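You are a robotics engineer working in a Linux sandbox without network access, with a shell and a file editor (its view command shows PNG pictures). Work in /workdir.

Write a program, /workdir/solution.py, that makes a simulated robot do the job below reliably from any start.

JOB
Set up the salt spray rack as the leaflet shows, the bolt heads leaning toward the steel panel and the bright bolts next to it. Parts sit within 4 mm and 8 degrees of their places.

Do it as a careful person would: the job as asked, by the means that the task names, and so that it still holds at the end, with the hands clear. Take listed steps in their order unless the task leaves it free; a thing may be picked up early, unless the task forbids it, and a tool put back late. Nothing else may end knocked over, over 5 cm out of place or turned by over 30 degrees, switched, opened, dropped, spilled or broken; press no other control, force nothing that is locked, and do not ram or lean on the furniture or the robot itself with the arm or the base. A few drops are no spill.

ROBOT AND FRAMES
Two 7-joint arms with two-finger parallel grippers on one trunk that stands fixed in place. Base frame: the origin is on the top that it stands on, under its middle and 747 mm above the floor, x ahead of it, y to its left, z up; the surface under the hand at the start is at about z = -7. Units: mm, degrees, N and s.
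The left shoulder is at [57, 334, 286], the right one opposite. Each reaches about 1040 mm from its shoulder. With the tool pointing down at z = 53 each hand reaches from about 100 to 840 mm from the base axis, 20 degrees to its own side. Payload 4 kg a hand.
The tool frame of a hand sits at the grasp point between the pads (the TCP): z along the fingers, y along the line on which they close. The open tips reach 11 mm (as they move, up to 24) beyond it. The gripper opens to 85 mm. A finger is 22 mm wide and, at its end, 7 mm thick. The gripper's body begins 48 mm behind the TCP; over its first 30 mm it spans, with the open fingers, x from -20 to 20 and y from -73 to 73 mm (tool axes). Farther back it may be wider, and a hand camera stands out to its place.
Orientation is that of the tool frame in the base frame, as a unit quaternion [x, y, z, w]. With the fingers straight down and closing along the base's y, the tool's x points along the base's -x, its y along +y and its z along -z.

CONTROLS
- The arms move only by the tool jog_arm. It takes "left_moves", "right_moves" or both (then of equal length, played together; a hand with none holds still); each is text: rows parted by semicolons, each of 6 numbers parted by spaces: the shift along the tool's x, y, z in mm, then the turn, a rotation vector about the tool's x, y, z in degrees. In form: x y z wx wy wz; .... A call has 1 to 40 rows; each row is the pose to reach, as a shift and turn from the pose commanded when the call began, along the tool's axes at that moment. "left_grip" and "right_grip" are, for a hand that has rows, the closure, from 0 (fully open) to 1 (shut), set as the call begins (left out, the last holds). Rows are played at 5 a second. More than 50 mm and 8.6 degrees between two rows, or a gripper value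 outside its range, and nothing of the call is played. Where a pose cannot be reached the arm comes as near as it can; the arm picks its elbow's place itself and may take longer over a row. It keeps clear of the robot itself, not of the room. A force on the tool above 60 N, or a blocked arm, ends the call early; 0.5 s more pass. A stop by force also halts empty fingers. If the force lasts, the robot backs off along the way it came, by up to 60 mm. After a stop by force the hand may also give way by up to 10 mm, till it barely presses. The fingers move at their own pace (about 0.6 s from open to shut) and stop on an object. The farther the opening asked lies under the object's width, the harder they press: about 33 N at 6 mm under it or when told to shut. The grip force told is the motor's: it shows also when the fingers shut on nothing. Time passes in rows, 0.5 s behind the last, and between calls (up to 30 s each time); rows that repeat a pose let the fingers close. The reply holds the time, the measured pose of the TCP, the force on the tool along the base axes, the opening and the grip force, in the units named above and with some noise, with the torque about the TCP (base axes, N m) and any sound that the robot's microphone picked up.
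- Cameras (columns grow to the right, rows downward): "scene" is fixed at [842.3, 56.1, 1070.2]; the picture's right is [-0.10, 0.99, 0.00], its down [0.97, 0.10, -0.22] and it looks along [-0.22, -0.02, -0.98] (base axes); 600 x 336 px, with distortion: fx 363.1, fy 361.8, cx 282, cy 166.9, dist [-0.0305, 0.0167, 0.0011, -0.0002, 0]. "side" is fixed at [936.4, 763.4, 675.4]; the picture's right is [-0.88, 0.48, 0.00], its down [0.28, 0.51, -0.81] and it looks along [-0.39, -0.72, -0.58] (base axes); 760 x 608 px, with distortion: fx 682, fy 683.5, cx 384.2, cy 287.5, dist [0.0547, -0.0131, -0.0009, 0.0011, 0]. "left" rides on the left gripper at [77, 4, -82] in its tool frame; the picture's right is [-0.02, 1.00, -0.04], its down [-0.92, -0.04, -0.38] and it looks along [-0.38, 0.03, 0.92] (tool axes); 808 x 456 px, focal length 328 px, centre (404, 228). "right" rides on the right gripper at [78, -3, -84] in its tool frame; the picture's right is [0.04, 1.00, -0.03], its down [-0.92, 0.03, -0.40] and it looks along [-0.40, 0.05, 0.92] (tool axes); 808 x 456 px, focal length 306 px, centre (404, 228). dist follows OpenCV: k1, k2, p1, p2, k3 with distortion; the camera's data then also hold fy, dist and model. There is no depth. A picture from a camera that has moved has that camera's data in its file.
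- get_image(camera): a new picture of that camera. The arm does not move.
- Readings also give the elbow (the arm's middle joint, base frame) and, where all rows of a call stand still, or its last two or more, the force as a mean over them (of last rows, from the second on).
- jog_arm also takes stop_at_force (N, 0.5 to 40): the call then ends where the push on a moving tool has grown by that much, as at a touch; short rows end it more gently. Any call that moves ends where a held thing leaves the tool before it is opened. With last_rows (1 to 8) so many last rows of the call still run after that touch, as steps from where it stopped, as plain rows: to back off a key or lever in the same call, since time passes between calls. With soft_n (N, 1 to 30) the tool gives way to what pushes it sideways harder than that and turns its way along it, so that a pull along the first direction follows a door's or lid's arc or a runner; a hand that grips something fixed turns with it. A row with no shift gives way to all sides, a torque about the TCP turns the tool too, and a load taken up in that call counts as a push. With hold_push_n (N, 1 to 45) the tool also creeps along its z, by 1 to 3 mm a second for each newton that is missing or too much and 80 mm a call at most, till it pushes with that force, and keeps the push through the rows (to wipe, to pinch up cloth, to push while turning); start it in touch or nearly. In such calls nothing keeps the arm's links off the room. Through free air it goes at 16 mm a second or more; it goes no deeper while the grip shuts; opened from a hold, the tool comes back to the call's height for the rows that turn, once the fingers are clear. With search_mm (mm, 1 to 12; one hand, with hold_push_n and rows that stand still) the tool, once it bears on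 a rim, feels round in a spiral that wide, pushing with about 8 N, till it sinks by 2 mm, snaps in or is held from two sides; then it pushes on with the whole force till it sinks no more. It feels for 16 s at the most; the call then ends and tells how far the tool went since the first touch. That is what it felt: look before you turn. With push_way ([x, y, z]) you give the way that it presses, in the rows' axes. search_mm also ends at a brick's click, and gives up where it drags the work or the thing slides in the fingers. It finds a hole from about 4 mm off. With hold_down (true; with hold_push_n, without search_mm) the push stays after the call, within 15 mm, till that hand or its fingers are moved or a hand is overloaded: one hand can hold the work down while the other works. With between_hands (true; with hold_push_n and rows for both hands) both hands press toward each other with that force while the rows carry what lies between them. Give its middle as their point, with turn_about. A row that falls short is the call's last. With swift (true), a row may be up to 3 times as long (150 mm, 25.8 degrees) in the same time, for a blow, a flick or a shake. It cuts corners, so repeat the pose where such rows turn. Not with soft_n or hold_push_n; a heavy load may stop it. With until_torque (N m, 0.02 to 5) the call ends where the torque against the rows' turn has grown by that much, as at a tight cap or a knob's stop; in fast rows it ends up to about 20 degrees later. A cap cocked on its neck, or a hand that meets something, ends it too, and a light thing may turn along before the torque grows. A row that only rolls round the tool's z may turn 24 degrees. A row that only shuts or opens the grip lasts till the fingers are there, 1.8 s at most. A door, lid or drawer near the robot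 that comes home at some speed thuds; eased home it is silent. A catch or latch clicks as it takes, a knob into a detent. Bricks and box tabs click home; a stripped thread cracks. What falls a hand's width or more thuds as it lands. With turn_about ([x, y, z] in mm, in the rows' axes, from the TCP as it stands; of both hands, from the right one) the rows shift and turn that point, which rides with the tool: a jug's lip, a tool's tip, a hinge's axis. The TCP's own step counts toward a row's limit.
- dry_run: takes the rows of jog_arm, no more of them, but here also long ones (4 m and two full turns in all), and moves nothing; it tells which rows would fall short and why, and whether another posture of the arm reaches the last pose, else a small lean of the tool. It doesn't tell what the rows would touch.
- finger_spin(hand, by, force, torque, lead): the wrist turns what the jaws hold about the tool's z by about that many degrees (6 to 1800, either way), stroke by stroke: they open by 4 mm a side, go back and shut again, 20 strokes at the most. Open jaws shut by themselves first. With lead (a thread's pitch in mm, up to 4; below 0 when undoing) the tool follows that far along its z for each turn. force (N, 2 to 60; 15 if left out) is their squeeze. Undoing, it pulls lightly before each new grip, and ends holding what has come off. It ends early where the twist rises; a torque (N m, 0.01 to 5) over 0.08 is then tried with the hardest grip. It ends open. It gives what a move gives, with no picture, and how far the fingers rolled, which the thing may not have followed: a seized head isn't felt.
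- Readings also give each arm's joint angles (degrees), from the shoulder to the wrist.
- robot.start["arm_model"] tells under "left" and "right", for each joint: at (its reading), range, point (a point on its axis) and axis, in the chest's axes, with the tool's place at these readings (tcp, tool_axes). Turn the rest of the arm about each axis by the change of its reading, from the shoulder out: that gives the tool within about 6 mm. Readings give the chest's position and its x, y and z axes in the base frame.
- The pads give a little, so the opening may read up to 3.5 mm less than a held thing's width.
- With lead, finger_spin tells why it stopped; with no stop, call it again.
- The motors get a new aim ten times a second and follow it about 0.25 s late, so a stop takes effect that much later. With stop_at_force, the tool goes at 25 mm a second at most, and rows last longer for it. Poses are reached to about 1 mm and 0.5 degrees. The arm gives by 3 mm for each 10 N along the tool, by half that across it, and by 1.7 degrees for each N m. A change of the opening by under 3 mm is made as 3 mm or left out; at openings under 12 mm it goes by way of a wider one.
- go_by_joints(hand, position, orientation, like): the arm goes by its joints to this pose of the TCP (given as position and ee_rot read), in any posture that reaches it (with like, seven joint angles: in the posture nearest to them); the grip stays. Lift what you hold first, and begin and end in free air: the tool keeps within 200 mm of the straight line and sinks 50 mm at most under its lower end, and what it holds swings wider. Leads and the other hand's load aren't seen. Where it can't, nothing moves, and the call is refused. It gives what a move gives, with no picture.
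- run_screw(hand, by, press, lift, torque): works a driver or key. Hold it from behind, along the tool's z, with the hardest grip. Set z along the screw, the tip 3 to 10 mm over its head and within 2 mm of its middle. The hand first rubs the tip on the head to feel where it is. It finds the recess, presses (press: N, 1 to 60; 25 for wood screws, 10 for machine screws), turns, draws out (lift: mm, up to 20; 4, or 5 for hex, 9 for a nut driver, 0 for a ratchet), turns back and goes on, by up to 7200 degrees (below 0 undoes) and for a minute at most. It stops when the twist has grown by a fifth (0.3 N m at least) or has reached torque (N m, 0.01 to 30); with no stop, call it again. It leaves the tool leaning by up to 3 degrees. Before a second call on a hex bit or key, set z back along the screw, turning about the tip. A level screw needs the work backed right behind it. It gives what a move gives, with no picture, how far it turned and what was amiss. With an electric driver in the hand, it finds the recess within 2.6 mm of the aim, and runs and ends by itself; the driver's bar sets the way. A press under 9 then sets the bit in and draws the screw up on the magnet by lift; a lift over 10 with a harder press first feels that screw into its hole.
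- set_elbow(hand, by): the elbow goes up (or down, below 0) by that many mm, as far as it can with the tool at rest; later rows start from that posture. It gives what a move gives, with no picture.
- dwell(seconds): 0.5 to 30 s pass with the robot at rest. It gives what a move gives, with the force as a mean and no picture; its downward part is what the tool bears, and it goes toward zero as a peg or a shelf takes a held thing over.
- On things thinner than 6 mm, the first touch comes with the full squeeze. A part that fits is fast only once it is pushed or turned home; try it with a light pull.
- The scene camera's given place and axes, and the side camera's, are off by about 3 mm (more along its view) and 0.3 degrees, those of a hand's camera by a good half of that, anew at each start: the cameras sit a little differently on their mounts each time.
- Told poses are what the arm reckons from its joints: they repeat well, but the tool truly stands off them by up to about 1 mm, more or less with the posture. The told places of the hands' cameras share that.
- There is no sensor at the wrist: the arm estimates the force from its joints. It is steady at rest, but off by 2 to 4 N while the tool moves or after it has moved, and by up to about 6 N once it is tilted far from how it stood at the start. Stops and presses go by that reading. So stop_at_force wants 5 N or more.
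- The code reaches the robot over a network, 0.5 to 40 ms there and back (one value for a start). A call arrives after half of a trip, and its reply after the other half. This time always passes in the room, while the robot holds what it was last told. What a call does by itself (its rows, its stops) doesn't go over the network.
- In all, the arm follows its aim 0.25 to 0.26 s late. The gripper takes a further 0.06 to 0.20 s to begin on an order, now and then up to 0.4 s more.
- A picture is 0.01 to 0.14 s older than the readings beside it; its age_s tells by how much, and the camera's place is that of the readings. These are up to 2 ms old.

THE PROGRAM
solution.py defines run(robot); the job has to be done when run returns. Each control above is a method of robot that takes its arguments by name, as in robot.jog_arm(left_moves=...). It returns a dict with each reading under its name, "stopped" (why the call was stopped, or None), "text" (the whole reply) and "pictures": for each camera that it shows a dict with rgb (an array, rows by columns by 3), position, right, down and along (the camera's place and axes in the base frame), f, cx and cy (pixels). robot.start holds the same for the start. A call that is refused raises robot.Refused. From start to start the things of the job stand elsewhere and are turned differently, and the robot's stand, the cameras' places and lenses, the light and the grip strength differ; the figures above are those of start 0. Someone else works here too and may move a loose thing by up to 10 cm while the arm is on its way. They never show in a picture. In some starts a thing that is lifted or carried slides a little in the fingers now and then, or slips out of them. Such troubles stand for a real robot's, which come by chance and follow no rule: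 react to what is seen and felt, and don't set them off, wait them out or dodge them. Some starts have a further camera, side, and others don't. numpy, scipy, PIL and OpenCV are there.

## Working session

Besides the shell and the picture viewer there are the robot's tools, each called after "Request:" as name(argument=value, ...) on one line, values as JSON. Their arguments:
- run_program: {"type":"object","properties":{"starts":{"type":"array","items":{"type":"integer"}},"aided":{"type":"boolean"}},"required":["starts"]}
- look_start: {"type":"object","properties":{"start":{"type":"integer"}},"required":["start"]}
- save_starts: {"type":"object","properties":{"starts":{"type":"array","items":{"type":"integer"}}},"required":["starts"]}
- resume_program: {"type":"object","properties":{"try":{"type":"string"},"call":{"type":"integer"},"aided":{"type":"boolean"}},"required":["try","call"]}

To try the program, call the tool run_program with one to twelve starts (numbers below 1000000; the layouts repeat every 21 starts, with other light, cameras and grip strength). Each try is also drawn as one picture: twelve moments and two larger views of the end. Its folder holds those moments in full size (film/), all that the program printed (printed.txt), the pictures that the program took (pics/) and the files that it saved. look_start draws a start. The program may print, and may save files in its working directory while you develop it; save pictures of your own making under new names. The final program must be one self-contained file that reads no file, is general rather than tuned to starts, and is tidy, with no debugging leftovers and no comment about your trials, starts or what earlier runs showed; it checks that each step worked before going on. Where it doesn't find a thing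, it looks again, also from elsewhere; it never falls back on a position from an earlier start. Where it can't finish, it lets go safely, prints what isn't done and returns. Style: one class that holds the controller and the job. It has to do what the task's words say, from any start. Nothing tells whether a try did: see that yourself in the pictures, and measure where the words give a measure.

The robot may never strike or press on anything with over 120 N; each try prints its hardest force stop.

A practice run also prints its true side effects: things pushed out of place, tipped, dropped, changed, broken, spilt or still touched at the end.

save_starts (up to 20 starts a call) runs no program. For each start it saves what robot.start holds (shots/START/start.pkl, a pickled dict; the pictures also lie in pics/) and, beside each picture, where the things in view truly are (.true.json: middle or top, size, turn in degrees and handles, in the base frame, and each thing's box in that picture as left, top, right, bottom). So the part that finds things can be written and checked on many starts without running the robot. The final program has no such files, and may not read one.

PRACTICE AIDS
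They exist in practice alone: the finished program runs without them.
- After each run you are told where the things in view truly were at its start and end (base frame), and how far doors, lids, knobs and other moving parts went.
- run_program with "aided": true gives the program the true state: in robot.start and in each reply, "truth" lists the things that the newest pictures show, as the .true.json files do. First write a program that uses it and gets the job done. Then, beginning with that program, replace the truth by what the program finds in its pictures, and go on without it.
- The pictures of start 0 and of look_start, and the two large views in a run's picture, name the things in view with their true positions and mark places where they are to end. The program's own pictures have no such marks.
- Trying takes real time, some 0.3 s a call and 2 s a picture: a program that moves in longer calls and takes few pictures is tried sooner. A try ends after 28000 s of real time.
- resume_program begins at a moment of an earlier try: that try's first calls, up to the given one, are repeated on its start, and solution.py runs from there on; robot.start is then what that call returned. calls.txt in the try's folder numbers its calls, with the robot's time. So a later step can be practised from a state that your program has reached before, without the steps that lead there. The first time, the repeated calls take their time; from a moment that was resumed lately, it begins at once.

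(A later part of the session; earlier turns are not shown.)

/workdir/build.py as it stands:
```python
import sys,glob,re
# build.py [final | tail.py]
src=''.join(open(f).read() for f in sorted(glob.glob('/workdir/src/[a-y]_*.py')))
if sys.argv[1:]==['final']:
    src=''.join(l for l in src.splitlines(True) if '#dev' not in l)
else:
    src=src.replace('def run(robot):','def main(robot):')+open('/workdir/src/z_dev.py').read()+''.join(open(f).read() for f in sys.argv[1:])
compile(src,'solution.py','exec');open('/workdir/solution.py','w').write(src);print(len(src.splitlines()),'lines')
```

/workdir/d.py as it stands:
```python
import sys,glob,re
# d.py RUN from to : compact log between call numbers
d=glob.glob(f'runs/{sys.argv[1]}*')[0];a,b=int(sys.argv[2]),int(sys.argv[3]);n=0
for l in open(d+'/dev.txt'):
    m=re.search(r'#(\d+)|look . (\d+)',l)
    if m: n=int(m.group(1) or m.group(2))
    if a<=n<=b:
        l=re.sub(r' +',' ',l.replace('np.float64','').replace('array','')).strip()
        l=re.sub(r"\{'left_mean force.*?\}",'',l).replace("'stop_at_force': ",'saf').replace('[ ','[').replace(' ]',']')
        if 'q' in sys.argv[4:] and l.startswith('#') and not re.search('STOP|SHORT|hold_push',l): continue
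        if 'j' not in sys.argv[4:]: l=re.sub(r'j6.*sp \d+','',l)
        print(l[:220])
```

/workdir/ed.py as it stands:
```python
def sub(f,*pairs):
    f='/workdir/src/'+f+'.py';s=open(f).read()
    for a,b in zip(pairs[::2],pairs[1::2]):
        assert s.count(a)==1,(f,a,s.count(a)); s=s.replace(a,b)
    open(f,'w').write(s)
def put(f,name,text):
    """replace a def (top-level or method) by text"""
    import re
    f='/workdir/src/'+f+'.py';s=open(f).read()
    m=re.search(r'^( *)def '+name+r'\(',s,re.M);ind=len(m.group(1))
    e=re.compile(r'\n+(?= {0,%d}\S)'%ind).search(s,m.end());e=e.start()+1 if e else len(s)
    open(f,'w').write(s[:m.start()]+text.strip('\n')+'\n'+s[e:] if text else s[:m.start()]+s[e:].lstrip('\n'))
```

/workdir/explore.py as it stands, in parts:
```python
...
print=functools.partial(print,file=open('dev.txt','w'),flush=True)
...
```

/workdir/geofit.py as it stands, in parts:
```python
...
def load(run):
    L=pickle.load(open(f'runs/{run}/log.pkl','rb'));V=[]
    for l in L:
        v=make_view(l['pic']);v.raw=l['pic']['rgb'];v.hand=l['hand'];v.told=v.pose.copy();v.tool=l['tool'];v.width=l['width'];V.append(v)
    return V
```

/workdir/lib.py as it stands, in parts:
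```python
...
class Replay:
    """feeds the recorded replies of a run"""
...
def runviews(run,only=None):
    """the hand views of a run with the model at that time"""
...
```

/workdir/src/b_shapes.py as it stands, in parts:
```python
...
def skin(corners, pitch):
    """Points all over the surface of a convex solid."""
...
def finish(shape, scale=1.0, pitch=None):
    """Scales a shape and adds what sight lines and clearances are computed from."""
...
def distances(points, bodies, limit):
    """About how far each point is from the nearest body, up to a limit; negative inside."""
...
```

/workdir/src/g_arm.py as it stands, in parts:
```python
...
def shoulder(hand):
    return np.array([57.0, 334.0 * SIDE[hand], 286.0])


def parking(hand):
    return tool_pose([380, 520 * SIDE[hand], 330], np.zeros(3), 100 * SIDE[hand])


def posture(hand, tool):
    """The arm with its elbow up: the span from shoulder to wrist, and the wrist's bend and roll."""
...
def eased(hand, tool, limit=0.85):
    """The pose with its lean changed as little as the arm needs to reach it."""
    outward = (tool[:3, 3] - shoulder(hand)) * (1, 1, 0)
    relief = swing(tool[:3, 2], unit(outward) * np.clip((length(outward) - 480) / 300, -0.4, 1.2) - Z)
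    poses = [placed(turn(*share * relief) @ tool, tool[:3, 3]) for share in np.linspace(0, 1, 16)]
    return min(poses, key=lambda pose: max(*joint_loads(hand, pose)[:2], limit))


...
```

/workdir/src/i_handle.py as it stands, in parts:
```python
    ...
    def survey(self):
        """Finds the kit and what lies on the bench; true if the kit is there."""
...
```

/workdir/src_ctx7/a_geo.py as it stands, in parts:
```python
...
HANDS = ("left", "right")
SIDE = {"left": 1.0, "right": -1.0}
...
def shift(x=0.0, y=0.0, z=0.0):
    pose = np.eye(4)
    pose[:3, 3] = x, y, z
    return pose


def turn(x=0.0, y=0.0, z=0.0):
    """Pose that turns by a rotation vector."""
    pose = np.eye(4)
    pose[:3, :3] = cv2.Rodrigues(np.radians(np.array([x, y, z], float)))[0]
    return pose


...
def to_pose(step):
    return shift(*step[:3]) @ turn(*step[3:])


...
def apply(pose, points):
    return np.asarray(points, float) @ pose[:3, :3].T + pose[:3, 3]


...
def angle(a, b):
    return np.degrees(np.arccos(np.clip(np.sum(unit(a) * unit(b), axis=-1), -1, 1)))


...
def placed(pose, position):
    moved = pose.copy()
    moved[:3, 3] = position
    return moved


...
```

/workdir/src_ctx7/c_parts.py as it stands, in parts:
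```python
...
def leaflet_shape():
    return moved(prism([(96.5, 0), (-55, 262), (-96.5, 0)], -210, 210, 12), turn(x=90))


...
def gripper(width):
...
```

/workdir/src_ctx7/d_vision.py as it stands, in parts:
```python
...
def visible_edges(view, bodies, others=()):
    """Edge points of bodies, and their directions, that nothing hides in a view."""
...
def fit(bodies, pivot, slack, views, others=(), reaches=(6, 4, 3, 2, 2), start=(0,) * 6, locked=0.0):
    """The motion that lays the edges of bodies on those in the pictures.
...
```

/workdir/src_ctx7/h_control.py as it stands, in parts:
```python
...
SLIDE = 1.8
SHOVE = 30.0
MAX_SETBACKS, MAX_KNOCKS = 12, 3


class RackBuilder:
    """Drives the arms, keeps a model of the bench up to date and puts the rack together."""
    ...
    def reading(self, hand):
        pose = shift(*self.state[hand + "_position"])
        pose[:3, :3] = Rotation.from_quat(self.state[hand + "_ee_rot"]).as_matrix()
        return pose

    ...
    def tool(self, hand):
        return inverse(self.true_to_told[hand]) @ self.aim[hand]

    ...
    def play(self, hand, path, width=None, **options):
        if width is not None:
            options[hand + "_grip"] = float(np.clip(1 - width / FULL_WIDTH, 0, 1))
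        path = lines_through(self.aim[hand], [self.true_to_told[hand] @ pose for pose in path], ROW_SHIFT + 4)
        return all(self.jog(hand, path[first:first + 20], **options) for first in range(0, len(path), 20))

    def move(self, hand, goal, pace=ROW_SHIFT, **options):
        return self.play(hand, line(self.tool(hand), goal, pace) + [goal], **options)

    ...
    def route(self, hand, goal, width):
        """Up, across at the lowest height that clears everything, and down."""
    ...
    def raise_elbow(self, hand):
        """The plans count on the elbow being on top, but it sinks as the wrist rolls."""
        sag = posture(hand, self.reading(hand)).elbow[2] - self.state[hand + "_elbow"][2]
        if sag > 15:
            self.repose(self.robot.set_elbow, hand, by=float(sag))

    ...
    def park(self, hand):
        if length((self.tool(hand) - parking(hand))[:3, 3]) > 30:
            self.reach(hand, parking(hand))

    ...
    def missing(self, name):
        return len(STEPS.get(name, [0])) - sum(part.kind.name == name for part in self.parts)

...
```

```bash
cd /workdir && python3 - <<'E'
import pickle, numpy as np
for run,a,b in (('022_start95',503,513),('022_start104',340,360)):
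    tape=pickle.load(open('runs/%s/tape.pkl'%run,'rb'))
    for i in range(a,b):
        n,k,o=tape[i]
        if n=='get_image' or not o: print(i,n) if not o else None; continue
        h=k.get('hand') or ('left' if 'left_moves' in k else 'right')
        print(i,n,h,o['t'],o[h+'_joint angles'],o[h+'_position'],[l[-90:] for l in o['text'].split('\n') if 'reach' in l])
E
python3 d.py 022_start104 336 362 | cut -c1-170 | grep -v "^look"
```

```text
503 jog_arm left 870.5 [166.0, -47.4, 130.5, 110.4, 82.3, 52.3, 7.5] [575.2, 239.1, 81.6] []
504 jog_arm left 872.2 [166.1, -47.4, 130.5, 110.4, 82.2, 52.5, 7.5] [575.1, 239.0, 82.5] []
505 jog_arm left 874.5 [165.9, -45.0, 127.7, 108.8, 76.4, 56.8, 12.1] [567.0, 237.8, 108.5] []
506 jog_arm left 877.2 [175.3, -66.9, 92.8, 96.4, 87.9, 98.5, 3.0] [549.3, 106.5, 153.8] ['row 6 (row 6: joint 1 at its end (1 is at the shoulder); short by 22.0 mm and 0.0 degrees)']
507 set_elbow left 878.0 [175.3, -66.8, 92.8, 96.4, 87.9, 98.4, 3.0] [549.2, 106.6, 154.0] ['left hand out of reach, approached as far as the arm can: row 1']
508 jog_arm left 879.0 [175.3, -66.9, 90.7, 95.5, 87.9, 100.6, 3.8] [549.0, 105.6, 165.7] ['row 2 (row 2: joint 1 at its end (1 is at the shoulder); short by 31.0 mm and 0.0 degrees)']
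509 jog_arm left 885.7 [175.2, -49.0, 91.1, 80.1, 73.1, 102.9, 19.4] [548.8, 107.5, 321.1] ['row 5 (row 5: joint 1 at its end (1 is at the shoulder); short by 24.0 mm and 0.0 degrees)']
510 go_by_joints left 895.4 [-28.3, 8.8, 3.1, 92.7, -0.5, 78.7, 111.6] [380.3, 520.0, 329.4] []
511 jog_arm left 900.5 [41.4, 38.8, -4.4, 90.3, 35.6, 51.3, 24.8] [531.8, 47.7, 136.1] []
512 jog_arm left 901.2 [41.5, 38.7, -4.4, 90.4, 35.6, 51.3, 24.7] [530.8, 47.2, 135.5] []
340 jog_arm right 580.6 [30.7, 33.4, 10.8, 88.5, -7.0, 58.4, -64.6] [517.9, -125.1, 163.5] []
342 jog_arm right 588.9 [93.6, 21.5, -5.4, 93.4, 44.9, 62.5, -92.9] [178.7, 179.0, 302.7] []
343 jog_arm right 593.0 [87.4, 51.7, -69.8, 82.2, 85.6, 115.5, -102.4] [16.4, 198.8, 303.2] [" can: row 5 (row 5: the arm would meet the robot's body; short by 10.0 mm and 2.0 degrees)"]
344 set_elbow right 593.9 [87.3, 51.7, -69.9, 82.4, 85.6, 115.4, -102.6] [16.8, 198.6, 302.9] ['right hand out of reach, approached as far as the arm can: row 1']
345 jog_arm right 597.0 [98.7, 70.7, -55.3, 86.3, 91.1, 107.5, -117.7] [-29.4, 196.3, 94.1] []
347 jog_arm right 598.9 [91.1, 68.0, -55.3, 97.6, 91.9, 105.0, -121.8] [33.2, 177.7, 93.7] []
349 jog_arm right 599.8 [91.5, 67.3, -53.3, 97.5, 91.4, 103.0, -121.8] [35.7, 179.7, 90.5] []
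350 jog_arm right 601.5 [91.1, 66.4, -48.3, 98.2, 91.6, 97.9, -121.7] [54.9, 187.4, 75.9] []
351 jog_arm right 603.1 [91.3, 66.5, -48.1, 98.2, 91.7, 98.0, -121.9] [54.9, 187.5, 76.2] []
352 jog_arm right 605.4 [90.9, 63.2, -49.3, 98.2, 89.7, 98.6, -119.5] [54.5, 188.0, 104.5] []
353 jog_arm right 610.7 [82.5, 47.6, -72.5, 85.7, 87.1, 117.7, -92.8] [54.6, 187.2, 346.7] ["can: row 10 (row 10: the arm would meet the robot's body; short by 5.0 mm and 0.0 degrees)"]
354 set_elbow right 611.6 [82.5, 47.6, -72.5, 85.7, 87.1, 117.7, -92.8] [54.4, 187.2, 346.2] ['right hand out of reach, approached as far as the arm can: row 1']
355 jog_arm right 614.1 [82.5, 47.6, -72.5, 85.6, 87.0, 117.7, -92.7] [54.5, 187.2, 347.1] [" can: row 1 (row 1: the arm would meet the robot's body; short by 22.0 mm and 0.0 degrees)"]
356 jog_arm right 614.9 [82.5, 47.6, -72.5, 85.6, 87.0, 117.7, -92.7] [54.5, 187.2, 347.2] [" can: row 1 (row 1: the arm would meet the robot's body; short by 34.0 mm and 0.0 degrees)"]
357 go_by_joints right 627.4 [-31.1, 8.7, 0.0, 92.6, -0.2, 78.6, 111.1] [379.9, -520.4, 330.3] []
358 jog_arm right 633.0 [17.4, 15.7, -14.9, 103.5, -30.7, 55.6, -1.3] [356.2, 10.3, 274.1] []
359 jog_arm right 634.1 [16.7, 18.9, -15.6, 107.9, -32.9, 49.1, 3.4] [356.3, 9.2, 234.5] []
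#336 r n2 d [-0.2 0.2 2.1] miss [0.7 0.1 0.1 -0. 0.1 0.1] F [0.2, 1.2, 1.3] w 29.1 
#337 r n11 d [-0.1 0.1 18.7] miss [0.4 -0.6 -0.3 0.1 0.1 0.2] F [0.6, 1.9, 2.2] w 29.1  {saf8.0}
down 0.258 entry 13.768 short 0.0
grip [0. -0.07 -0.09 -0.33 0.03 0.] 0.936 [73.]
placed 0.259 0.738
#339 r n3 d [0. 0. -0.] miss [0.4 -0.6 -0.3 0.1 0.1 0.2] F [0.7, 1.7, 1.5] w 41.3  
#340 r n6 d [0. 0. -60.] miss [-0.2 0.3 -0.2 0.1 0. 0.1] F [0.3, 1.3, -0.2] w 41.6 
follow tube [0.49 -0.44 0.42 -0.12 -0.32 0.] 0.853 [110] [124.] 1
SEATED ('tube', -1) [-0.08 -0.39 0.42] 0.3 341
== funnel 1 341 ('right', 'costs', ([0. , 0.01, 0.]), 'short', 0, 'lean', [54, 31])
#342 r n20 d [-454.8 36.1 -141.2] miss [-0.9 0.7 1. 0. 0.1 0.] F [0.6, 1.5, 1.1] w 21.8 
#343 r n16 d [-268.5 -111.1 51.] miss [152.3 122.4 -87.3 1.7 -3. 6.5] F [0.1, 1.0, 1.0] w 21.8  SHORT {'right hand out of reach, approached as far as the arm can': "row 5
REPOSE right 87.449 [-0.2 0.28 0.41 0.1 -0. 0.09] [87.3, 51.7, -69.9, 82.4, 85.6, 115.4, -102.6] 87.838
#345 r n9 d [-160.1 -101.7 98.7] miss [-0.1 -0.7 -0.9 -0.1 0.1 -0.1] F [0.9, 0.4, 0.5] w 21.8  
follow funnel [1.05 -0.27 -0.45 -0.01 -0.28 -0.01] 0.594 [151] [249.] 1
#347 r n4 d [-0. 49.8 40.4] miss [0.3 0.5 0.4 -0.1 -0.1 -0.1] F [0.5, 1.2, 0.6] w 21.8 
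follow funnel [-0.35 0.06 0.27 -0.01 -0.14 0.] 0.668 [149 229] [251. 310.] 1
#349 r n1 d [0.1 -0.4 4.6] miss [-0.1 -0.5 0.1 0.2 -0.1 -0.1] F [-1.1, 0.4, 0.4] w 21.8 
#350 r n6 d [0. 0.1 25.] miss [-0.3 -0.2 0.4 0.2 -0.1 -0.1] F [-0.7, 0.8, 1.2] w 21.8  {saf10.0}
#351 r n3 d [0. -0. 0.] miss [-0. -0.1 0.3 -0. 0.1 0.] F [-0.9, 1.4, 0.9] w 7.7  
gripped 7.867 7.7
#352 r n9 d [18.9 13. -16.1] miss [0.5 -0.5 -0.1 0.1 0.2 0.] F [0.4, 0.8, -0.6] w 7.7 
#353 r n20 d [227.3 295.7 -94.9] miss [-140.1 -134.9 44.4 -20.8 15.9 -26.3] F [0.3, 1.3, -0.5] w 6.4  SHORT {'right hand out of reach, approached as far as the arm can': 
REPOSE right 83.256 [-0.38 -0.36 0.14 0. -0. 0.] [82.5, 47.6, -72.5, 85.7, 87.1, 117.7, -92.8] 83.114
#355 r n20 d [-16.7 330.4 135.1] miss [-253.1 -177. 179.2 -39.1 43.2 -54.7] F [0.4, 1.3, -0.4] w 6.4  SHORT {'right hand out of reach, approached as far as the arm can': 
#356 r n2 d [22.9 15.8 -19.5] miss [-22.8 -15.7 19.4 -0.1 -0. 0.1] F [0.5, 1.5, -0.3] w 6.4  {saf20} SHORT {'right hand out of reach, approached as far as the arm can': "
REPOSE right None [-440.48 641.89 28.8 39.51 -38.4 -20.62] [-31.1, 8.7, 0.0, 92.6, -0.2, 78.6, 111.1] -0.103
#358 r n20 d [517.7 -115.3 55.1] miss [-1.2 0.9 3.2 -0.3 -0.2 -0.1] F [1.9, 0.8, -0.9] w 6.4 
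#359 r n3 d [0.7 20.9 34.6] miss [-1.4 0.7 0.5 0.1 -0.2 -0.1] F [1.5, 1.7, -2.1] w 6.4 
grip [0.82 0.39 0.47 0.25 -4.48 1.16] 0.723 [266.] SLID
#361 l n12 d [314.5 51.1 50.8] miss [-0.8 0. 0.4 0.1 0. -0.] F [-0.1, -0.2, 0.5] w 85.1  
```

```bash
cd /workdir && grep -n "def reach" -A48 src/h_control.py | cut -c1-170; cat lib.py | head -60; ls runs/022_start104 | head -30
```

```text
115:    def reach(self, hand, goal, width=None):
116-        """Follows a route; an arm that falls short tries again from a better posture."""
117-        for attempt in range(3):
118-            if attempt == 2:
119-                self.unwind(hand)
120-            elif attempt or not self.load:
121-                self.raise_elbow(hand)
122-            if self.play(hand, self.route(hand, goal, width), width):
123-                return True
124-            if self.state["stopped"]:
125-                self.knocks += not self.holds(hand) or self.still_holding()
126-            if self.state["stopped"] or "other arm" in self.state["text"]:
127-                return False
128-        return False
129-
130-    def repose(self, control, hand, **arguments):
131-        try:
132-            self.state.update(control(hand=hand, **arguments))
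133-        except self.robot.Refused:
134-            return
135-        log('   REPOSE', hand, arguments.get('by'), to_step(inverse(self.aim[hand]) @ self.reading(hand)), self.state[hand + "_joint angles"], posture(hand, self.read
136-        self.aim[hand], self.aim_checks[hand] = self.reading(hand), 1
137-
138-    def raise_elbow(self, hand):
139-        """The plans count on the elbow being on top, but it sinks as the wrist rolls."""
140-        sag = posture(hand, self.reading(hand)).elbow[2] - self.state[hand + "_elbow"][2]
141-        if sag > 15:
142-            self.repose(self.robot.set_elbow, hand, by=float(sag))
143-
144-    def unwind(self, hand):
145-        """Frees an arm that is caught at its joints' ends by going, high up, to its parking posture."""
146-        if self.move(hand, eased(hand, placed(self.tool(hand), [*self.tool(hand)[:2, 3], 380])), stop_at_force=20) \
147-                or self.tool(hand)[2, 3] > 320:
148-            goal = parking(hand)
149-            self.repose(self.robot.go_by_joints, hand, position=goal[:3, 3].tolist(),
150-                        orientation=Rotation.from_matrix(goal[:3, :3]).as_quat().tolist(), like=PARKED_JOINTS)
151-
152-    def park(self, hand):
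153-        if length((self.tool(hand) - parking(hand))[:3, 3]) > 30:
154-            self.reach(hand, parking(hand))
155-
156-    # ------------------------------------------------------------ seeing
157-
158-    def take_view(self, camera, picture=None):
159-        view = make_view(picture or self.robot.get_image(camera=camera)["pictures"][camera])
160-        if camera not in self.brackets:
161-            self.brackets[camera] = inverse(self.reading(camera)) @ view.pose if camera in HANDS else np.eye(4)
162-            self.mounts[camera], self.greys[camera] = self.brackets[camera], tint(np.full(3, 140.0))
163-        view.camera, view.grey, view.told = camera, self.greys[camera], view.pose @ inverse(self.brackets[camera])
import pickle,json,os,sys,glob,time
os.environ.setdefault('OMP_NUM_THREADS','1')
_s=''.join(open(_f).read() for _f in sorted(glob.glob('/workdir/src/[a-y]_*.py')));open('/tmp/all.py','w').write(_s);exec(compile(_s,'/tmp/all.py','exec'))
from mont import mont
import tr
np.set_printoptions(suppress=True,precision=2,linewidth=200)
def log(*a): print(*a)
def draw(view,items,box=None,k=3,others=(),pad=12):
    im=np.ascontiguousarray(getattr(view,'raw',view.rgb)[...,::-1]).astype(np.uint8)
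    if box is None:
        P=np.vstack([project(view,apply(p,s.corners)) for s,p in items]);box=np.r_[np.maximum(P.min(0)-pad,0),np.minimum(P.max(0)+pad,im.shape[1::-1])].astype(int)
    if isinstance(box,int): box=(0,0,im.shape[1],im.shape[0])
    x0,y0,x1,y1=box
    if x1-x0<5 or y1-y0<5: return np.zeros((5,5,3),np.uint8)
    if k>20: k=k/max(x1-x0,y1-y0)
    im=cv2.resize(im[y0:y1,x0:x1],None,fx=k,fy=k,interpolation=cv2.INTER_CUBIC)
    if items:
      for u in project(view,visible_edges(view,items,others)[0]):
        cv2.circle(im,tuple((((u-[x0,y0]+.5)*k-.5)*16).astype(int).tolist()),16,(255,0,255),-1,cv2.LINE_AA,4)
    return im
def truekit(st):
    T=tr.truth(st);o,ex,ey,L=tr.frame(T);s=L/430;a=np.degrees(np.arctan2(ex[1],ex[0]))
    return shift(o[0],o[1],o[2]-47*s)@turn(z=a)@shift(x=5*s),s
REPLAY=True
exec(compile(open('/workdir/src/z_dev.py').read(),'z_dev','exec'))
class End(Exception): pass
class Replay:
    """feeds the recorded replies of a run"""
    class Refused(Exception): pass
    def __init__(s,run,upto=10**9):
        s.dir=glob.glob(f'/workdir/runs/{run}')[0];s.tape=pickle.load(open(s.dir+'/tape.pkl','rb'));s.count=0;s.extra=None;s.upto=upto;s.files=sorted(glob.glob(s.dir+'/pics/*.png'),key=lambda f:int(os.path.basename(f).split('_')[0]))[len(s.tape[0][2]['pictures']):];s.file=dict(zip([i for i,t in enumerate(s.tape) if i and t[2] and t[2]['pictures']],s.files));s.start=s.reply(0);s.number=int(s.dir.split('start')[-1].split('_')[0])
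    def reply(s,n):
        o=dict(s.tape[n][2]);o['pictures']={c:dict(p,rgb=cv2.imread(s.file[n] if n else f'{s.dir}/pics/000_{c}.png')[...,::-1]) for c,p in o['pictures'].items()};return o
    def __getattr__(s,name):
        def call(**k):
            s.count+=1
            if s.count>=min(len(s.tape),s.upto+1) or s.tape[s.count][0]!=name: raise End(f'{s.count} {name}')
            return s.reply(s.count)
        return call
def runviews(run,only=None):
    """the hand views of a run with the model at that time"""
    r=Replay(run);out=[];K=None
    for d in pickle.load(open(r.dir+'/views.pkl','rb')):
        if only is not None and not (only(d) if callable(only) else d['number'] in only): continue
        p=r.reply(d['number'])['pictures'][d['camera']];v=make_view(p);v.raw=p['rgb'];vars(v).update(d);v.clear=cv2.imdecode(d['clear'],0)
        if K is None or K[0]!=v.scale: K=v.scale,part_kinds(v.scale),[finish(x,v.scale) for x in (ground_shape(),base_shape(),holders_shape())]
        v.kinds=K[1];v.base=d.get('base',np.eye(4));v.anchors=[(x,v.kit@m) for x,m in zip(K[2],(np.eye(4),v.base,np.eye(4)))];v.bodies=v.anchors+[(K[1][n].shape,p) for n,p,s in v.parts];out.append(v)
    return out
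def drawhits(v,items,others=(),size=500,pad=12):
    P=np.vstack([project(v,apply(p,s.corners)) for s,p in items]);x0,y0,x1,y1=box=np.r_[np.maximum(P.min(0)-pad,0),np.minimum(P.max(0)+pad,v.clear.shape[::-1])].astype(int)
    im=draw(v,[],box,size);k=size/max(x1-x0,y1-y0)
    pts,d=visible_edges(v,items,others);_,o,s=edge_offsets(v,pts,d,2)
    for u,ok in zip(project(v,pts),(s>0)&(abs(o)<1)):
        cv2.circle(im,tuple((((u-[x0,y0]+.5)*k-.5)*16).astype(int).tolist()),24,(0,200,0) if ok else (255,0,255),-1,cv2.LINE_AA,4)
    return im

def builder(run,v):
    """a builder that knows what was known at a view"""
    b=RackBuilder(Replay(run));b.base_on_kit=v.base;b.place_kit(v.kit,v.scale);b.kinds=v.kinds
    b.parts=[Record(kind=b.kinds[n],pose=p,seat=s,failures=[],mouth_known=False) for n,p,s in v.parts];return b
calls.txt
dev.txt
film
film.png
pics
printed.txt
solution.py
state129.pkl
state149.pkl
state187.pkl
state207.pkl
state22.pkl
state223.pkl
state248.pkl
state278.pkl
state303.pkl
state322.pkl
state341.pkl
state377.pkl
state42.pkl
state60.pkl
state79.pkl
state98.pkl
tape.pkl
views.pkl
```

```bash
cd /workdir && cat > t51.py <<'E'
from lib import *
run=sys.argv[1]
for v in runviews(run):
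    L=[(v.kinds[n].shape,p) for n,p,s in v.parts if n=='leaflet']
    if not L: continue
    others=[b for b in v.bodies if b[1] is not L[0][1]]
    if len(visible_edges(v,L,others)[0])<25: continue
    f=fit(L,L[0][1],(3,3,.1,.05,.05,1),[v],others,(6,4,3,2))
    print(v.number,v.camera[0],f.step[[0,1,5]].round(1),f.hits,f.counts,end=' | ')
E
python3 t51.py 022_start104
```

```text
28 r [0.3 0.3 0.1] [24] [28.] | 44 r [ 0.2 -0.4 -0.1] [26] [26.] | 90 l [-0.  0.  0.] [26] [26.] | 98 l [0.3 0.1 0. ] [26] [27.] | 109 l [ 0.1 -0.1  0.1] [31] [31.] | 111 l [-1.2 -1.1 -0.7] [28] [29.] | 117 l [ 0.1 -0.   0.2] [31] [31.] | 118 r [ 0.1 -0.   0. ] [45] [45.] | 120 l [ 0.9 -0.3  0.3] [27] [28.] | 121 r [0.1 0.  0. ] [46] [46.] | 125 r [0.1 0.  0. ] [46] [46.] | 128 l [ 0.  -0.   0.1] [25] [26.] | 129 r [ 0.1 -0.   0. ] [46] [46.] | 141 r [0.  0.1 0. ] [34] [37.] | 143 r [0.2 0.  0.1] [33] [36.] | 149 r [0.  0.1 0. ] [38] [38.] | 161 l [ 0.   0.  -0.1] [34] [35.] | 163 l [-2.1 -0.6  0. ] [29] [30.] | 169 l [-0.1  0.  -0.1] [34] [35.] | 170 r [ 0.1 -0.1  0. ] [51] [51.] | 172 l [-0.6 -0.1 -0.1] [30] [31.] | 173 r [ 0.1 -0.1  0. ] [51] [51.] | 175 l [-2.7 -0.5 -0.1] [29] [30.] | 176 r [ 0.1 -0.   0. ] [51] [51.] | 178 l [-0.3 -0.1 -0. ] [29] [31.] | 179 r [ 0.1 -0.1 -0. ] [51] [51.] | 183 r [ 0.1 -0.   0. ] [51] [51.] | 186 l [ 0.3  0.1 -0.1] [25] [27.] | 187 r [ 0.1 -0.1  0. ] [51] [51.] | 237 l [-0.1 -0.2  0.1] [51] [75.] | 240 l [-0.1 -0.3  0.2] [44] [75.] | 244 l [ 0.  -0.2  0.3] [38] [75.] | 248 l [-0.2 -0.2  0.1] [37] [50.] | 264 l [-0.1 -0.1  0.2] [45] [59.] | 267 l [-0.  -0.2  0.1] [46] [59.] | 270 l [-0.  -0.1  0.1] [45] [59.] | 274 l [-0.  -0.2  0.2] [39] [59.] | 278 l [-0.  -0.1  0.1] [34] [36.] | 292 l [0.1 0.  0.1] [50] [89.] | 295 l [ 0.2 -0.   0.1] [51] [89.] | 299 l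 [ 0.1 -0.   0.1] [55] [89.] | 303 l [0.1 0.  0.1] [47] [58.] | 314 l [-0.2  0.2  0.1] [26] [26.] | 316 l [-0.   0.3  0.1] [25] [25.] | 322 l [-0.1  0.2  0. ] [29] [29.] | 346 r [0.8 3.5 0.1] [38] [40.] | 348 r [0.5 0.7 0.1] [34] [34.] | 363 l [ 0.  -0.9  0. ] [64] [85.] | 366 l [ 0.  -0.9  0.1] [66] [85.] | 369 l [-0.3 -0.9  0. ] [65] [85.] | 373 l [-0.6 -1.   0. ] [68] [85.] | 377 l [-0.6 -0.9  0. ] [65] [69.] | 391 l [-1.8 -0.9 -0.3] [53] [70.] | 394 l [-1.7 -0.9 -0.3] [53] [70.] | 398 l [-1.7 -0.8 -0.3] [49] [70.] | 401 r [-1.  -0.8 -0.3] [28] [28.] | 402 l [-1.7 -0.9 -0.3] [46] [64.] | 405 l [-1.7 -0.6 -0.3] [43] [43.] | 407 l [-1.3 -0.6 -0.3] [37] [37.] | 
```

```bash
cd /workdir && cat > t52.py <<'E'
from lib import *
from scipy.spatial.transform import Rotation as R
def gaps(run,rng=None,lim=25):
    V=pickle.load(open(f'runs/{run}/views.pkl','rb'));tape=pickle.load(open(f'runs/{run}/tape.pkl','rb'))
    P=[p for v in V for n,p,s in v['parts'] if n=='leaflet']
    if not P: print(run,'no leaflet');return
    L=[(finish(leaflet_shape()),P[0])];out=[]
    for i,(n,k,o) in enumerate(tape):
        if n!='jog_arm' or not o or (rng and i not in rng): continue
        h='left' if 'left_moves' in k else 'right'
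        T=shift(*o[h+'_position']);T[:3,:3]=R.from_quat(o[h+'_ee_rot']).as_matrix()
        g=gripper(30);d=distances(apply(T,g.skin),L,99);w=posture(h,T).wrist;e=np.array(o[h+'_elbow'])
        row=(i,h[0],round(d.min()),g.skin[d.argmin()].round().tolist(),'fore',round(distances(np.linspace(w,e,20),L,200).min()-47),'upper',round(distances(np.linspace(shoulder(h),e,20),L,200).min()-50))
        if rng or min(row[2],row[5],row[7])<lim: out.append(row)
    return out
if __name__=='__main__':
    for r in gaps('022_start104',list(range(342,360))+list(range(377,393))): print(*r)
E
python3 t52.py; python3 d.py 022_start104 377 392 | cut -c1-150 | grep -v "^look"
```

```text
342 r 99 [-11.0, 15.0, -14.0] fore 153 upper 108
343 r 99 [-11.0, 15.0, -14.0] fore 153 upper 18
345 r 99 [-11.0, 15.0, -14.0] fore 99 upper 0
347 r 99 [-11.0, 15.0, -14.0] fore 83 upper -2
349 r 99 [-11.0, 15.0, -14.0] fore 82 upper -1
350 r 99 [-11.0, 15.0, -14.0] fore 86 upper 0
351 r 99 [-11.0, 15.0, -14.0] fore 85 upper 0
352 r 99 [-11.0, 15.0, -14.0] fore 81 upper 5
353 r 99 [-11.0, 15.0, -14.0] fore 153 upper 17
355 r 99 [-11.0, 15.0, -14.0] fore 153 upper 17
356 r 99 [-11.0, 15.0, -14.0] fore 153 upper 17
358 r 99 [-11.0, 15.0, -14.0] fore 153 upper 103
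359 r 99 [-11.0, 15.0, -14.0] fore 153 upper 94
378 l 99 [-11.0, 15.0, -14.0] fore 153 upper 150
379 r 99 [-11.0, 15.0, -14.0] fore 153 upper 81
381 r 99 [-11.0, 15.0, -14.0] fore 115 upper 74
383 r 99 [-11.0, 15.0, -14.0] fore 114 upper 73
384 r 99 [-11.0, 15.0, -14.0] fore 104 upper 68
385 r 99 [-11.0, 15.0, -14.0] fore 105 upper 67
386 r 99 [-11.0, 15.0, -14.0] fore 116 upper 71
387 r 99 [-11.0, 15.0, -14.0] fore 153 upper 102
389 l 99 [-11.0, 15.0, -14.0] fore 153 upper 150
392 r 99 [-11.0, 15.0, -14.0] fore 153 upper 98
follow funnel [-0.13 -0.23 0.01 -0.06 -0.15 0.] 0.72 [253 218] [338. 311.] 1
SEATED ('funnel', 1) [-0.32 0.06 0.01] 0.2 377
== funnel -1 377 ('right', 'costs', ([0., 0., 0.]), 'short', 0, 'lean', [31, 31])
#378 l n12 d [-216.9 30.9 -235.9] miss [-0.4 -0.8 0.5 -0.4 0. -0.] F [1.4, -0.6, -0.5] w 85.1  
#379 r n15 d [177. 364.4 -139.3] miss [-0.4 0.7 0. 0.1 0. -0.3] F [1.7, 0.9, -0.3] w 22.1  
follow funnel [-0.32 -0.18 0.14 0.02 -0.04 0.08] 0.713 [201] [277.] 1 settled
#381 r n4 d [0.6 50.5 40.8] miss [-0.3 0.5 0.3 0.1 0.1 -0.1] F [1.6, 1.0, -0.1] w 22.1 
follow funnel [0.27 0.07 0.11 -0.03 -0.07 0.11] 0.741 [196 261] [276. 336.] 1 settled
#383 r n1 d [-0.2 -0.1 4.2] miss [-0.3 0.4 0.3 0.1 0.1 0.] F [0.7, 0.6, -0.7] w 22.1 
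#384 r n6 d [0.1 -0.1 24.9] miss [-0.6 0.3 -0.1 0.1 0.1 0.] F [0.4, 0.3, 0.0] w 22.1  {saf10.0}
#385 r n3 d [0. 0. -0.] miss [-0.6 0.5 -0.5 -0.2 -0.1 0.2] F [0.5, 0.7, 0.8] w 6.1  
gripped 7.867 6.1
#386 r n9 d [0. -14.3 -24.1] miss [-0.5 0.2 -0.2 -0.2 0.1 0.1] F [1.0, 0.7, -1.1] w 6.1 
#387 r n12 d [-187.5 -153.1 -24.] miss [-0.5 -0.1 -0.3 -0. -0.2 0.2] F [1.2, 0.8, -1.2] w 6.1  
grip [0.64 0.29 0.38 0.65 -0.22 -3.2] 0.767 [270.] SLID
#389 l n17 d [474.9 -23.6 86.7] miss [-0.2 -0.4 -0.1 -0. 0.1 -0.2] F [-0.7, -1.7, -0.5] w 85.1  
grip [0.19 0.11 -0.57 -0.07 0.07 0.1] 0.775 [270. 312.]
#392 r n3 d [-0.4 8.4 15.4] miss [0.3 0.3 0.8 0.1 -0. -0.2] F [0.1, 1.0, 0.6] w 6.1  {saf12.0}
```

```bash
cd /workdir && python3 - <<'E'
from t52 import *
for f in sorted(glob.glob('runs/0*_start*/views.pkl'))[-42:]:
    run=f.split('/')[1]
    try: g=gaps(run)
    except Exception as e: print(run,'err',e); continue
    if g: print(run,len(g),min(g,key=lambda r:min(r[2],r[5],r[7])))
E
```

```text
015_start28 371 (376, 'r', 99, [-11.0, 15.0, -14.0], 'fore', 153, 'upper', -25)
015_start32 78 (87, 'l', 99, [-11.0, 15.0, -14.0], 'fore', 153, 'upper', -20)
015_start4 23 (123, 'r', 99, [-11.0, 15.0, -14.0], 'fore', 153, 'upper', 2)
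015_start9 277 (271, 'r', 99, [-11.0, 15.0, -14.0], 'fore', 153, 'upper', -15)
016_start46 96 (85, 'r', 99, [-11.0, 15.0, -14.0], 'fore', 153, 'upper', -30)
016_start47 90 (182, 'r', 99, [-11.0, 15.0, -14.0], 'fore', 153, 'upper', -22)
016_start48 128 (45, 'l', 99, [-11.0, 15.0, -14.0], 'fore', 153, 'upper', -14)
016_start49 129 (217, 'r', 99, [-11.0, 15.0, -14.0], 'fore', 153, 'upper', -18)
016_start51 154 (197, 'r', 99, [-11.0, 15.0, -14.0], 'fore', 153, 'upper', -26)
017_start11 195 (288, 'l', 99, [-11.0, 15.0, -14.0], 'fore', 50, 'upper', -33)
017_start12 65 (100, 'r', 99, [-11.0, 15.0, -14.0], 'fore', 153, 'upper', -23)
017_start14 105 (145, 'l', 99, [-11.0, 15.0, -14.0], 'fore', 153, 'upper', -14)
017_start16 86 (138, 'r', 99, [-11.0, 15.0, -14.0], 'fore', 131, 'upper', -5)
017_start19 47 (60, 'l', 48, [-70.0, 25.0, -95.0], 'fore', 153, 'upper', -6)
017_start36 202 (397, 'l', 99, [-11.0, 15.0, -14.0], 'fore', 153, 'upper', -28)
018_start53 101 (234, 'l', 99, [-11.0, 15.0, -14.0], 'fore', 153, 'upper', -15)
018_start54 89 (107, 'r', 99, [-11.0, 15.0, -14.0], 'fore', 153, 'upper', -23)
018_start55 78 (278, 'r', 99, [-11.0, 15.0, -14.0], 'fore', 153, 'upper', -12)
018_start57 142 (201, 'l', 99, [-11.0, 15.0, -14.0], 'fore', 153, 'upper', -16)
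018_start58 65 (123, 'r', 99, [-11.0, 15.0, -14.0], 'fore', 118, 'upper', -7)
018_start62 77 (272, 'r', 99, [-11.0, 15.0, -14.0], 'fore', 153, 'upper', -15)
018_start65 171 (166, 'r', 99, [-11.0, 15.0, -14.0], 'fore', 153, 'upper', -20)
018_start66 157 (265, 'l', 27, [-9.0, 46.0, -267.0], 'fore', 21, 'upper', -14)
019_start54 109 (16, 'r', 99, [-11.0, 15.0, -14.0], 'fore', 153, 'upper', -22)
020_start40 117 (389, 'l', 57, [3.0, 64.0, -95.0], 'fore', 74, 'upper', -12)
020_start41 141 (230, 'r', 99, [-11.0, 15.0, -14.0], 'fore', 153, 'upper', -11)
020_start42 134 (358, 'l', 99, [-11.0, 15.0, -14.0], 'fore', 153, 'upper', -11)
020_start43 117 (71, 'l', 99, [-11.0, 15.0, -14.0], 'fore', 153, 'upper', -19)
020_start44 70 (133, 'r', 99, [-11.0, 15.0, -14.0], 'fore', 153, 'upper', -15)
020_start45 137 (447, 'l', 99, [-11.0, 15.0, -14.0], 'fore', 153, 'upper', -16)
021_start56 82 (108, 'l', 99, [-11.0, 15.0, -14.0], 'fore', 153, 'upper', -15)
021_start60 96 (315, 'r', 99, [-11.0, 15.0, -14.0], 'fore', 91, 'upper', -20)
021_start63 91 (188, 'l', 99, [-11.0, 15.0, -14.0], 'fore', 153, 'upper', -9)
021_start73 76 (310, 'r', 99, [-11.0, 15.0, -14.0], 'fore', 153, 'upper', -16)
021_start75 172 (83, 'r', 99, [-11.0, 15.0, -14.0], 'fore', 153, 'upper', -23)
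021_start82 121 (340, 'l', 57, [-4.0, 64.0, -95.0], 'fore', 71, 'upper', -17)
022_start102 51 (46, 'l', 99, [-11.0, 15.0, -14.0], 'fore', 153, 'upper', -1)
022_start104 85 (195, 'r', 99, [-11.0, 15.0, -14.0], 'fore', 153, 'upper', -11)
022_start84 85 (88, 'l', 99, [-11.0, 15.0, -14.0], 'fore', 153, 'upper', -7)
022_start89 67 (117, 'r', 99, [-11.0, 15.0, -14.0], 'fore', 153, 'upper', -13)
022_start90 118 (87, 'l', 99, [-11.0, 15.0, -14.0], 'fore', 153, 'upper', -14)
022_start95 257 (85, 'l', 99, [-11.0, 15.0, -14.0], 'fore', 153, 'upper', -23)
```

```bash
cd /workdir && cat > t52.py <<'E'
from lib import *
from scipy.spatial.transform import Rotation as R
from scipy.spatial import cKDTree
SK=finish(leaflet_shape(),pitch=8).skin
def gaps(run,rng=None,lim=40):
    V=pickle.load(open(f'runs/{run}/views.pkl','rb'));tape=pickle.load(open(f'runs/{run}/tape.pkl','rb'))
    P=[p for v in V for n,p,s in v['parts'] if n=='leaflet']
    if not P: print(run,'no leaflet');return
    K=cKDTree(apply(P[0],SK));D=lambda p:K.query(p,distance_upper_bound=200)[0].clip(0,200);out=[]
    for i,(n,k,o) in enumerate(tape):
        if n!='jog_arm' or not o or (rng and i not in rng): continue
        h='left' if 'left_moves' in k else 'right'
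        T=shift(*o[h+'_position']);T[:3,:3]=R.from_quat(o[h+'_ee_rot']).as_matrix()
        g=gripper(30);d=D(apply(T,g.skin[::4]));w=posture(h,T).wrist;e=np.array(o[h+'_elbow'])
        row=(i,h[0],round(d.min()),g.skin[::4][d.argmin()].round().tolist(),'fore',round(D(np.linspace(w,e,20)).min()-47),'upper',round(D(np.linspace(shoulder(h),e,20)).min()-50))
        if rng or min(row[2],row[5],row[7])<lim: out.append(row)
    return out
if __name__=='__main__':
    for r in gaps('022_start104',list(range(323,360))+[379,387,389]): print(*r)
    for f in sorted(glob.glob('runs/0*_start*/views.pkl'))[-42:]:
        run=f.split('/')[1]; g=gaps(run)
        if g: print(run,len(g),min(g,key=lambda r:min(r[2],r[5],r[7])))
E
python3 t52.py
```

```text
323 l 200 [-11.0, 15.0, -14.0] fore 153 upper 150
324 r 200 [-11.0, 15.0, -14.0] fore 153 upper 65
326 r 200 [-11.0, 15.0, -14.0] fore 153 upper 78
328 r 200 [-11.0, 15.0, -14.0] fore 153 upper 78
329 r 200 [-11.0, 15.0, -14.0] fore 153 upper 75
330 r 200 [-11.0, 15.0, -14.0] fore 153 upper 75
331 r 200 [-11.0, 15.0, -14.0] fore 153 upper 79
332 r 188 [-20.0, 48.0, -22.0] fore 153 upper 102
334 r 179 [-20.0, 48.0, -22.0] fore 153 upper 101
336 r 178 [-20.0, 48.0, -22.0] fore 153 upper 100
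337 r 169 [-20.0, 48.0, -22.0] fore 153 upper 98
339 r 169 [-20.0, 48.0, -22.0] fore 153 upper 98
340 r 198 [-20.0, 48.0, -22.0] fore 153 upper 105
342 r 199 [-70.0, 25.0, -120.0] fore 153 upper 121
343 r 200 [-11.0, 15.0, -14.0] fore 153 upper 96
345 r 200 [-11.0, 15.0, -14.0] fore 153 upper 69
347 r 177 [-20.0, 48.0, -22.0] fore 153 upper 65
349 r 177 [-20.0, 48.0, -22.0] fore 153 upper 68
350 r 172 [-16.0, 62.0, -80.0] fore 153 upper 69
351 r 172 [-16.0, 62.0, -80.0] fore 153 upper 69
352 r 174 [-16.0, 62.0, -80.0] fore 153 upper 77
353 r 200 [-11.0, 15.0, -14.0] fore 153 upper 98
355 r 200 [-11.0, 15.0, -14.0] fore 153 upper 98
356 r 200 [-11.0, 15.0, -14.0] fore 153 upper 98
358 r 200 [-11.0, 15.0, -14.0] fore 153 upper 120
359 r 187 [-70.0, 25.0, -120.0] fore 153 upper 119
379 r 182 [-70.0, 25.0, -120.0] fore 153 upper 116
387 r 176 [-16.0, 62.0, -80.0] fore 153 upper 120
389 l 200 [-11.0, 15.0, -14.0] fore 153 upper 150
015_start28 15 (374, 'r', 200, [-11.0, 15.0, -14.0], 'fore', 153, 'upper', 10)
015_start32 12 (226, 'l', 200, [-11.0, 15.0, -14.0], 'fore', 153, 'upper', 22)
015_start9 1 (570, 'r', 27, [-11.0, 21.0, 24.0], 'fore', 153, 'upper', 86)
016_start46 5 (88, 'r', 200, [-11.0, 15.0, -14.0], 'fore', 153, 'upper', 6)
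016_start47 5 (182, 'r', 200, [-11.0, 15.0, -14.0], 'fore', 153, 'upper', 14)
016_start48 17 (338, 'l', 200, [-11.0, 15.0, -14.0], 'fore', 153, 'upper', 27)
016_start49 2 (217, 'r', 200, [-11.0, 15.0, -14.0], 'fore', 153, 'upper', 38)
016_start51 7 (197, 'r', 200, [-11.0, 15.0, -14.0], 'fore', 153, 'upper', 19)
017_start11 17 (288, 'l', 200, [-11.0, 15.0, -14.0], 'fore', 52, 'upper', 1)
017_start12 5 (100, 'r', 200, [-11.0, 15.0, -14.0], 'fore', 153, 'upper', 26)
017_start36 9 (397, 'l', 200, [-11.0, 15.0, -14.0], 'fore', 153, 'upper', -2)
018_start53 5 (69, 'l', 200, [-11.0, 15.0, -14.0], 'fore', 153, 'upper', 33)
018_start54 5 (110, 'r', 200, [-11.0, 15.0, -14.0], 'fore', 153, 'upper', 23)
018_start58 1 (191, 'r', 37, [-11.0, -15.0, 24.0], 'fore', 153, 'upper', 150)
018_start62 5 (272, 'r', 200, [-11.0, 15.0, -14.0], 'fore', 153, 'upper', 27)
018_start65 30 (166, 'r', 200, [-11.0, 15.0, -14.0], 'fore', 153, 'upper', 25)
018_start66 19 (384, 'l', 200, [-11.0, 15.0, -14.0], 'fore', 153, 'upper', 30)
019_start54 11 (16, 'r', 200, [-11.0, 15.0, -14.0], 'fore', 153, 'upper', 29)
020_start42 2 (251, 'l', 200, [-11.0, 15.0, -14.0], 'fore', 153, 'upper', 38)
020_start43 11 (94, 'l', 152, [-11.0, -15.0, 24.0], 'fore', 153, 'upper', 33)
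020_start44 6 (184, 'l', 20, [95.0, -25.0, -70.0], 'fore', 153, 'upper', 150)
020_start45 21 (66, 'l', 162, [-11.0, -15.0, 24.0], 'fore', 153, 'upper', 32)
021_start60 15 (83, 'l', 200, [-11.0, 15.0, -14.0], 'fore', 153, 'upper', 33)
021_start73 5 (287, 'r', 117, [-16.0, 62.0, -80.0], 'fore', 110, 'upper', 34)
021_start75 19 (86, 'r', 200, [-11.0, 15.0, -14.0], 'fore', 153, 'upper', 24)
022_start102 7 (82, 'l', 200, [-11.0, 15.0, -14.0], 'fore', 153, 'upper', 33)
022_start90 35 (87, 'l', 200, [-11.0, 15.0, -14.0], 'fore', 153, 'upper', 27)
022_start95 77 (88, 'l', 200, [-11.0, 15.0, -14.0], 'fore', 153, 'upper', 2)
```

```bash
cd /workdir && cat > t53.py <<'E'
from t52 import *
def pathgaps(run,rng=None,lim=25):
    V=pickle.load(open(f'runs/{run}/views.pkl','rb'));tape=pickle.load(open(f'runs/{run}/tape.pkl','rb'))
    P=[p for v in V for n,p,s in v['parts'] if n=='leaflet']
    K=cKDTree(apply(P[0],SK));D=lambda p:K.query(p,distance_upper_bound=200)[0].clip(0,200);st=dict(tape[0][2]);g=gripper(60).skin[::4];out=[]
    for i,(n,k,o) in enumerate(tape):
        if n=='jog_arm' and o and (not rng or i in rng):
            h='left' if 'left_moves' in k else 'right'
            T=shift(*st[h+'_position']);T[:3,:3]=R.from_quat(st[h+'_ee_rot']).as_matrix()
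            Ts=[T@to_pose(np.array(r.split(),float)) for r in k[h+'_moves'].split(';')]
            d=[round(D(apply(t,g)).min()) for t in Ts]
            if min(d)<lim: out.append((i,h[0],min(d)))
        if o: st.update(o)
    return out
print(pathgaps('022_start104',range(322,409),150))
tape=pickle.load(open('runs/022_start104/tape.pkl','rb'))
print([(i,o['t'],[l for l in o['text'].split('\n') if 'ound' in l or 'hear' in l]) for i,(n,k,o) in enumerate(tape) if o and ('ound' in o['text'] or 'hear' in o['text'])][:10])
E
python3 t53.py; ls runs/022_start104/film
```

```text
[(324, 'r', 102), (358, 'r', 91), (384, 'r', 148), (385, 'r', 147), (386, 'r', 148), (403, 'r', 85)]
[]
00_0s.png
01_30s.png
02_75s.png
03_99s.png
04_139s.png
05_183s.png
06_242s.png
07_301s.png
08_376s.png
09_455s.png
10_565s.png
11_696s.png
```

```bash
cd /workdir && python3 - <<'E'
from ed import *
sub('h_control', '''            if attempt == 2:
                self.unwind(hand)
            elif attempt or not self.load:
                self.raise_elbow(hand)
''','''            if attempt or not self.load:
                self.raise_elbow(hand)
                if attempt == 2 or self.faces_away(hand):
                    self.unwind(hand)
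''',
'''    def unwind(self, hand):
        """Frees an arm that is caught at its joints' ends by going, high up, to its parking posture."""
        if self.move(hand, eased(hand, placed(self.tool(hand), [*self.tool(hand)[:2, 3], 380])), stop_at_force=20) \\
                or self.tool(hand)[2, 3] > 320:
            goal = parking(hand)
''','''    def faces_away(self, hand):
        """Whether the shoulder is turned away from the wrist; the arm then soon meets the end of its first joint."""
        x, y, _ = posture(hand, self.reading(hand)).wrist - shoulder(hand)
        return angle(turn(z=-SIDE[hand] * self.state[hand + "_joint angles"][0])[:2, 0], np.array([x, y])) > 100

    def unwind(self, hand):
        """Frees an arm that is caught at its joints' ends by going, high up, to its parking posture."""
        goal = shift(z=90) @ parking(hand)
        self.move(hand, eased(hand, shift(z=(goal - self.tool(hand))[2, 3]) @ self.tool(hand)), stop_at_force=20)
        if self.tool(hand)[2, 3] < FREE_AIR and not self.state["stopped"]:
            self.play(hand, self.route(hand, goal, None))
        if self.tool(hand)[2, 3] >= FREE_AIR:
''',
'SHOVE = 30.0\n','SHOVE = 30.0\nFREE_AIR = 320.0\n')
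E
python3 build.py
python3 - <<'E'
import sys; sys.path.insert(0,'/workdir')
from lib import *
for run in ('022_start95','021_start75','017_start12','022_start104'):
    r=Replay(run);b=RackBuilder(r);out=[]
    for i,(n,k,o) in enumerate(r.tape):
        if o: b.state.update(o); out+=[(i,h[0]) for h in HANDS if b.faces_away(h)]
    print(run,len(out),out[:3],out[-1:])
E
```

```text
2017 lines
022_start95 510 [(0, 'l'), (1, 'l'), (2, 'l')] [(509, 'l')]
021_start75 2 [(348, 'r'), (349, 'r')] [(349, 'r')]
017_start12 0 [] []
022_start104 0 [] []
```

Request:
save_starts(starts=[113,116,134,137,155,158,176,179,197,200])

```text
shots/113: start.pkl, pics/000_scene.true.json, pics/000_right.true.json, pics/000_left.true.json, pics/000_side.true.json
shots/116: start.pkl, pics/000_scene.true.json, pics/000_right.true.json, pics/000_left.true.json, pics/000_side.true.json
shots/134: start.pkl, pics/000_scene.true.json, pics/000_right.true.json, pics/000_left.true.json, pics/000_side.true.json
shots/137: start.pkl, pics/000_scene.true.json, pics/000_right.true.json, pics/000_left.true.json, pics/000_side.true.json
shots/155: start.pkl, pics/000_scene.true.json, pics/000_right.true.json, pics/000_left.true.json, pics/000_side.true.json
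shots/158: start.pkl, pics/000_scene.true.json, pics/000_right.true.json, pics/000_left.true.json, pics/000_side.true.json
shots/176: start.pkl, pics/000_scene.true.json, pics/000_right.true.json, pics/000_left.true.json, pics/000_side.true.json
shots/179: start.pkl, pics/000_scene.true.json, pics/000_right.true.json, pics/000_left.true.json, pics/000_side.true.json
shots/197: start.pkl, pics/000_scene.true.json, pics/000_right.true.json, pics/000_left.true.json, pics/000_side.true.json
shots/200: start.pkl, pics/000_scene.true.json, pics/000_right.true.json, pics/000_left.true.json, pics/000_side.true.json
```

```bash
cd /workdir && python3 - <<'E'
import pickle, numpy as np
for s in [8,95,113, 116, 134, 137, 155, 158, 176, 179, 197, 200]:
    o=pickle.load(open(f'shots/{s}/start.pkl','rb'))
    print(s,*[(np.round(o[h+'_joint angles']).astype(int).tolist()) for h in ('left','right')])
E
cat > x_posture.py <<'E'

def main(robot):
    b = RackBuilder(robot)
    b.survey()
    for hand in HANDS:
        b.park(hand)
    print({n: b.missing(n) for n in b.kinds}, [b.state[h + "_joint angles"] for h in HANDS])
E
python3 build.py x_posture.py
```

```text
8 [2, 22, -37, 88, 14, 74, 139] [112, -31, 67, 101, 29, 92, 133]
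2024 linesTraceback (most recent call last):
  File "<stdin>", line 3, in <module>
FileNotFoundError: [Errno 2] No such file or directory: 'shots/95/start.pkl'
```

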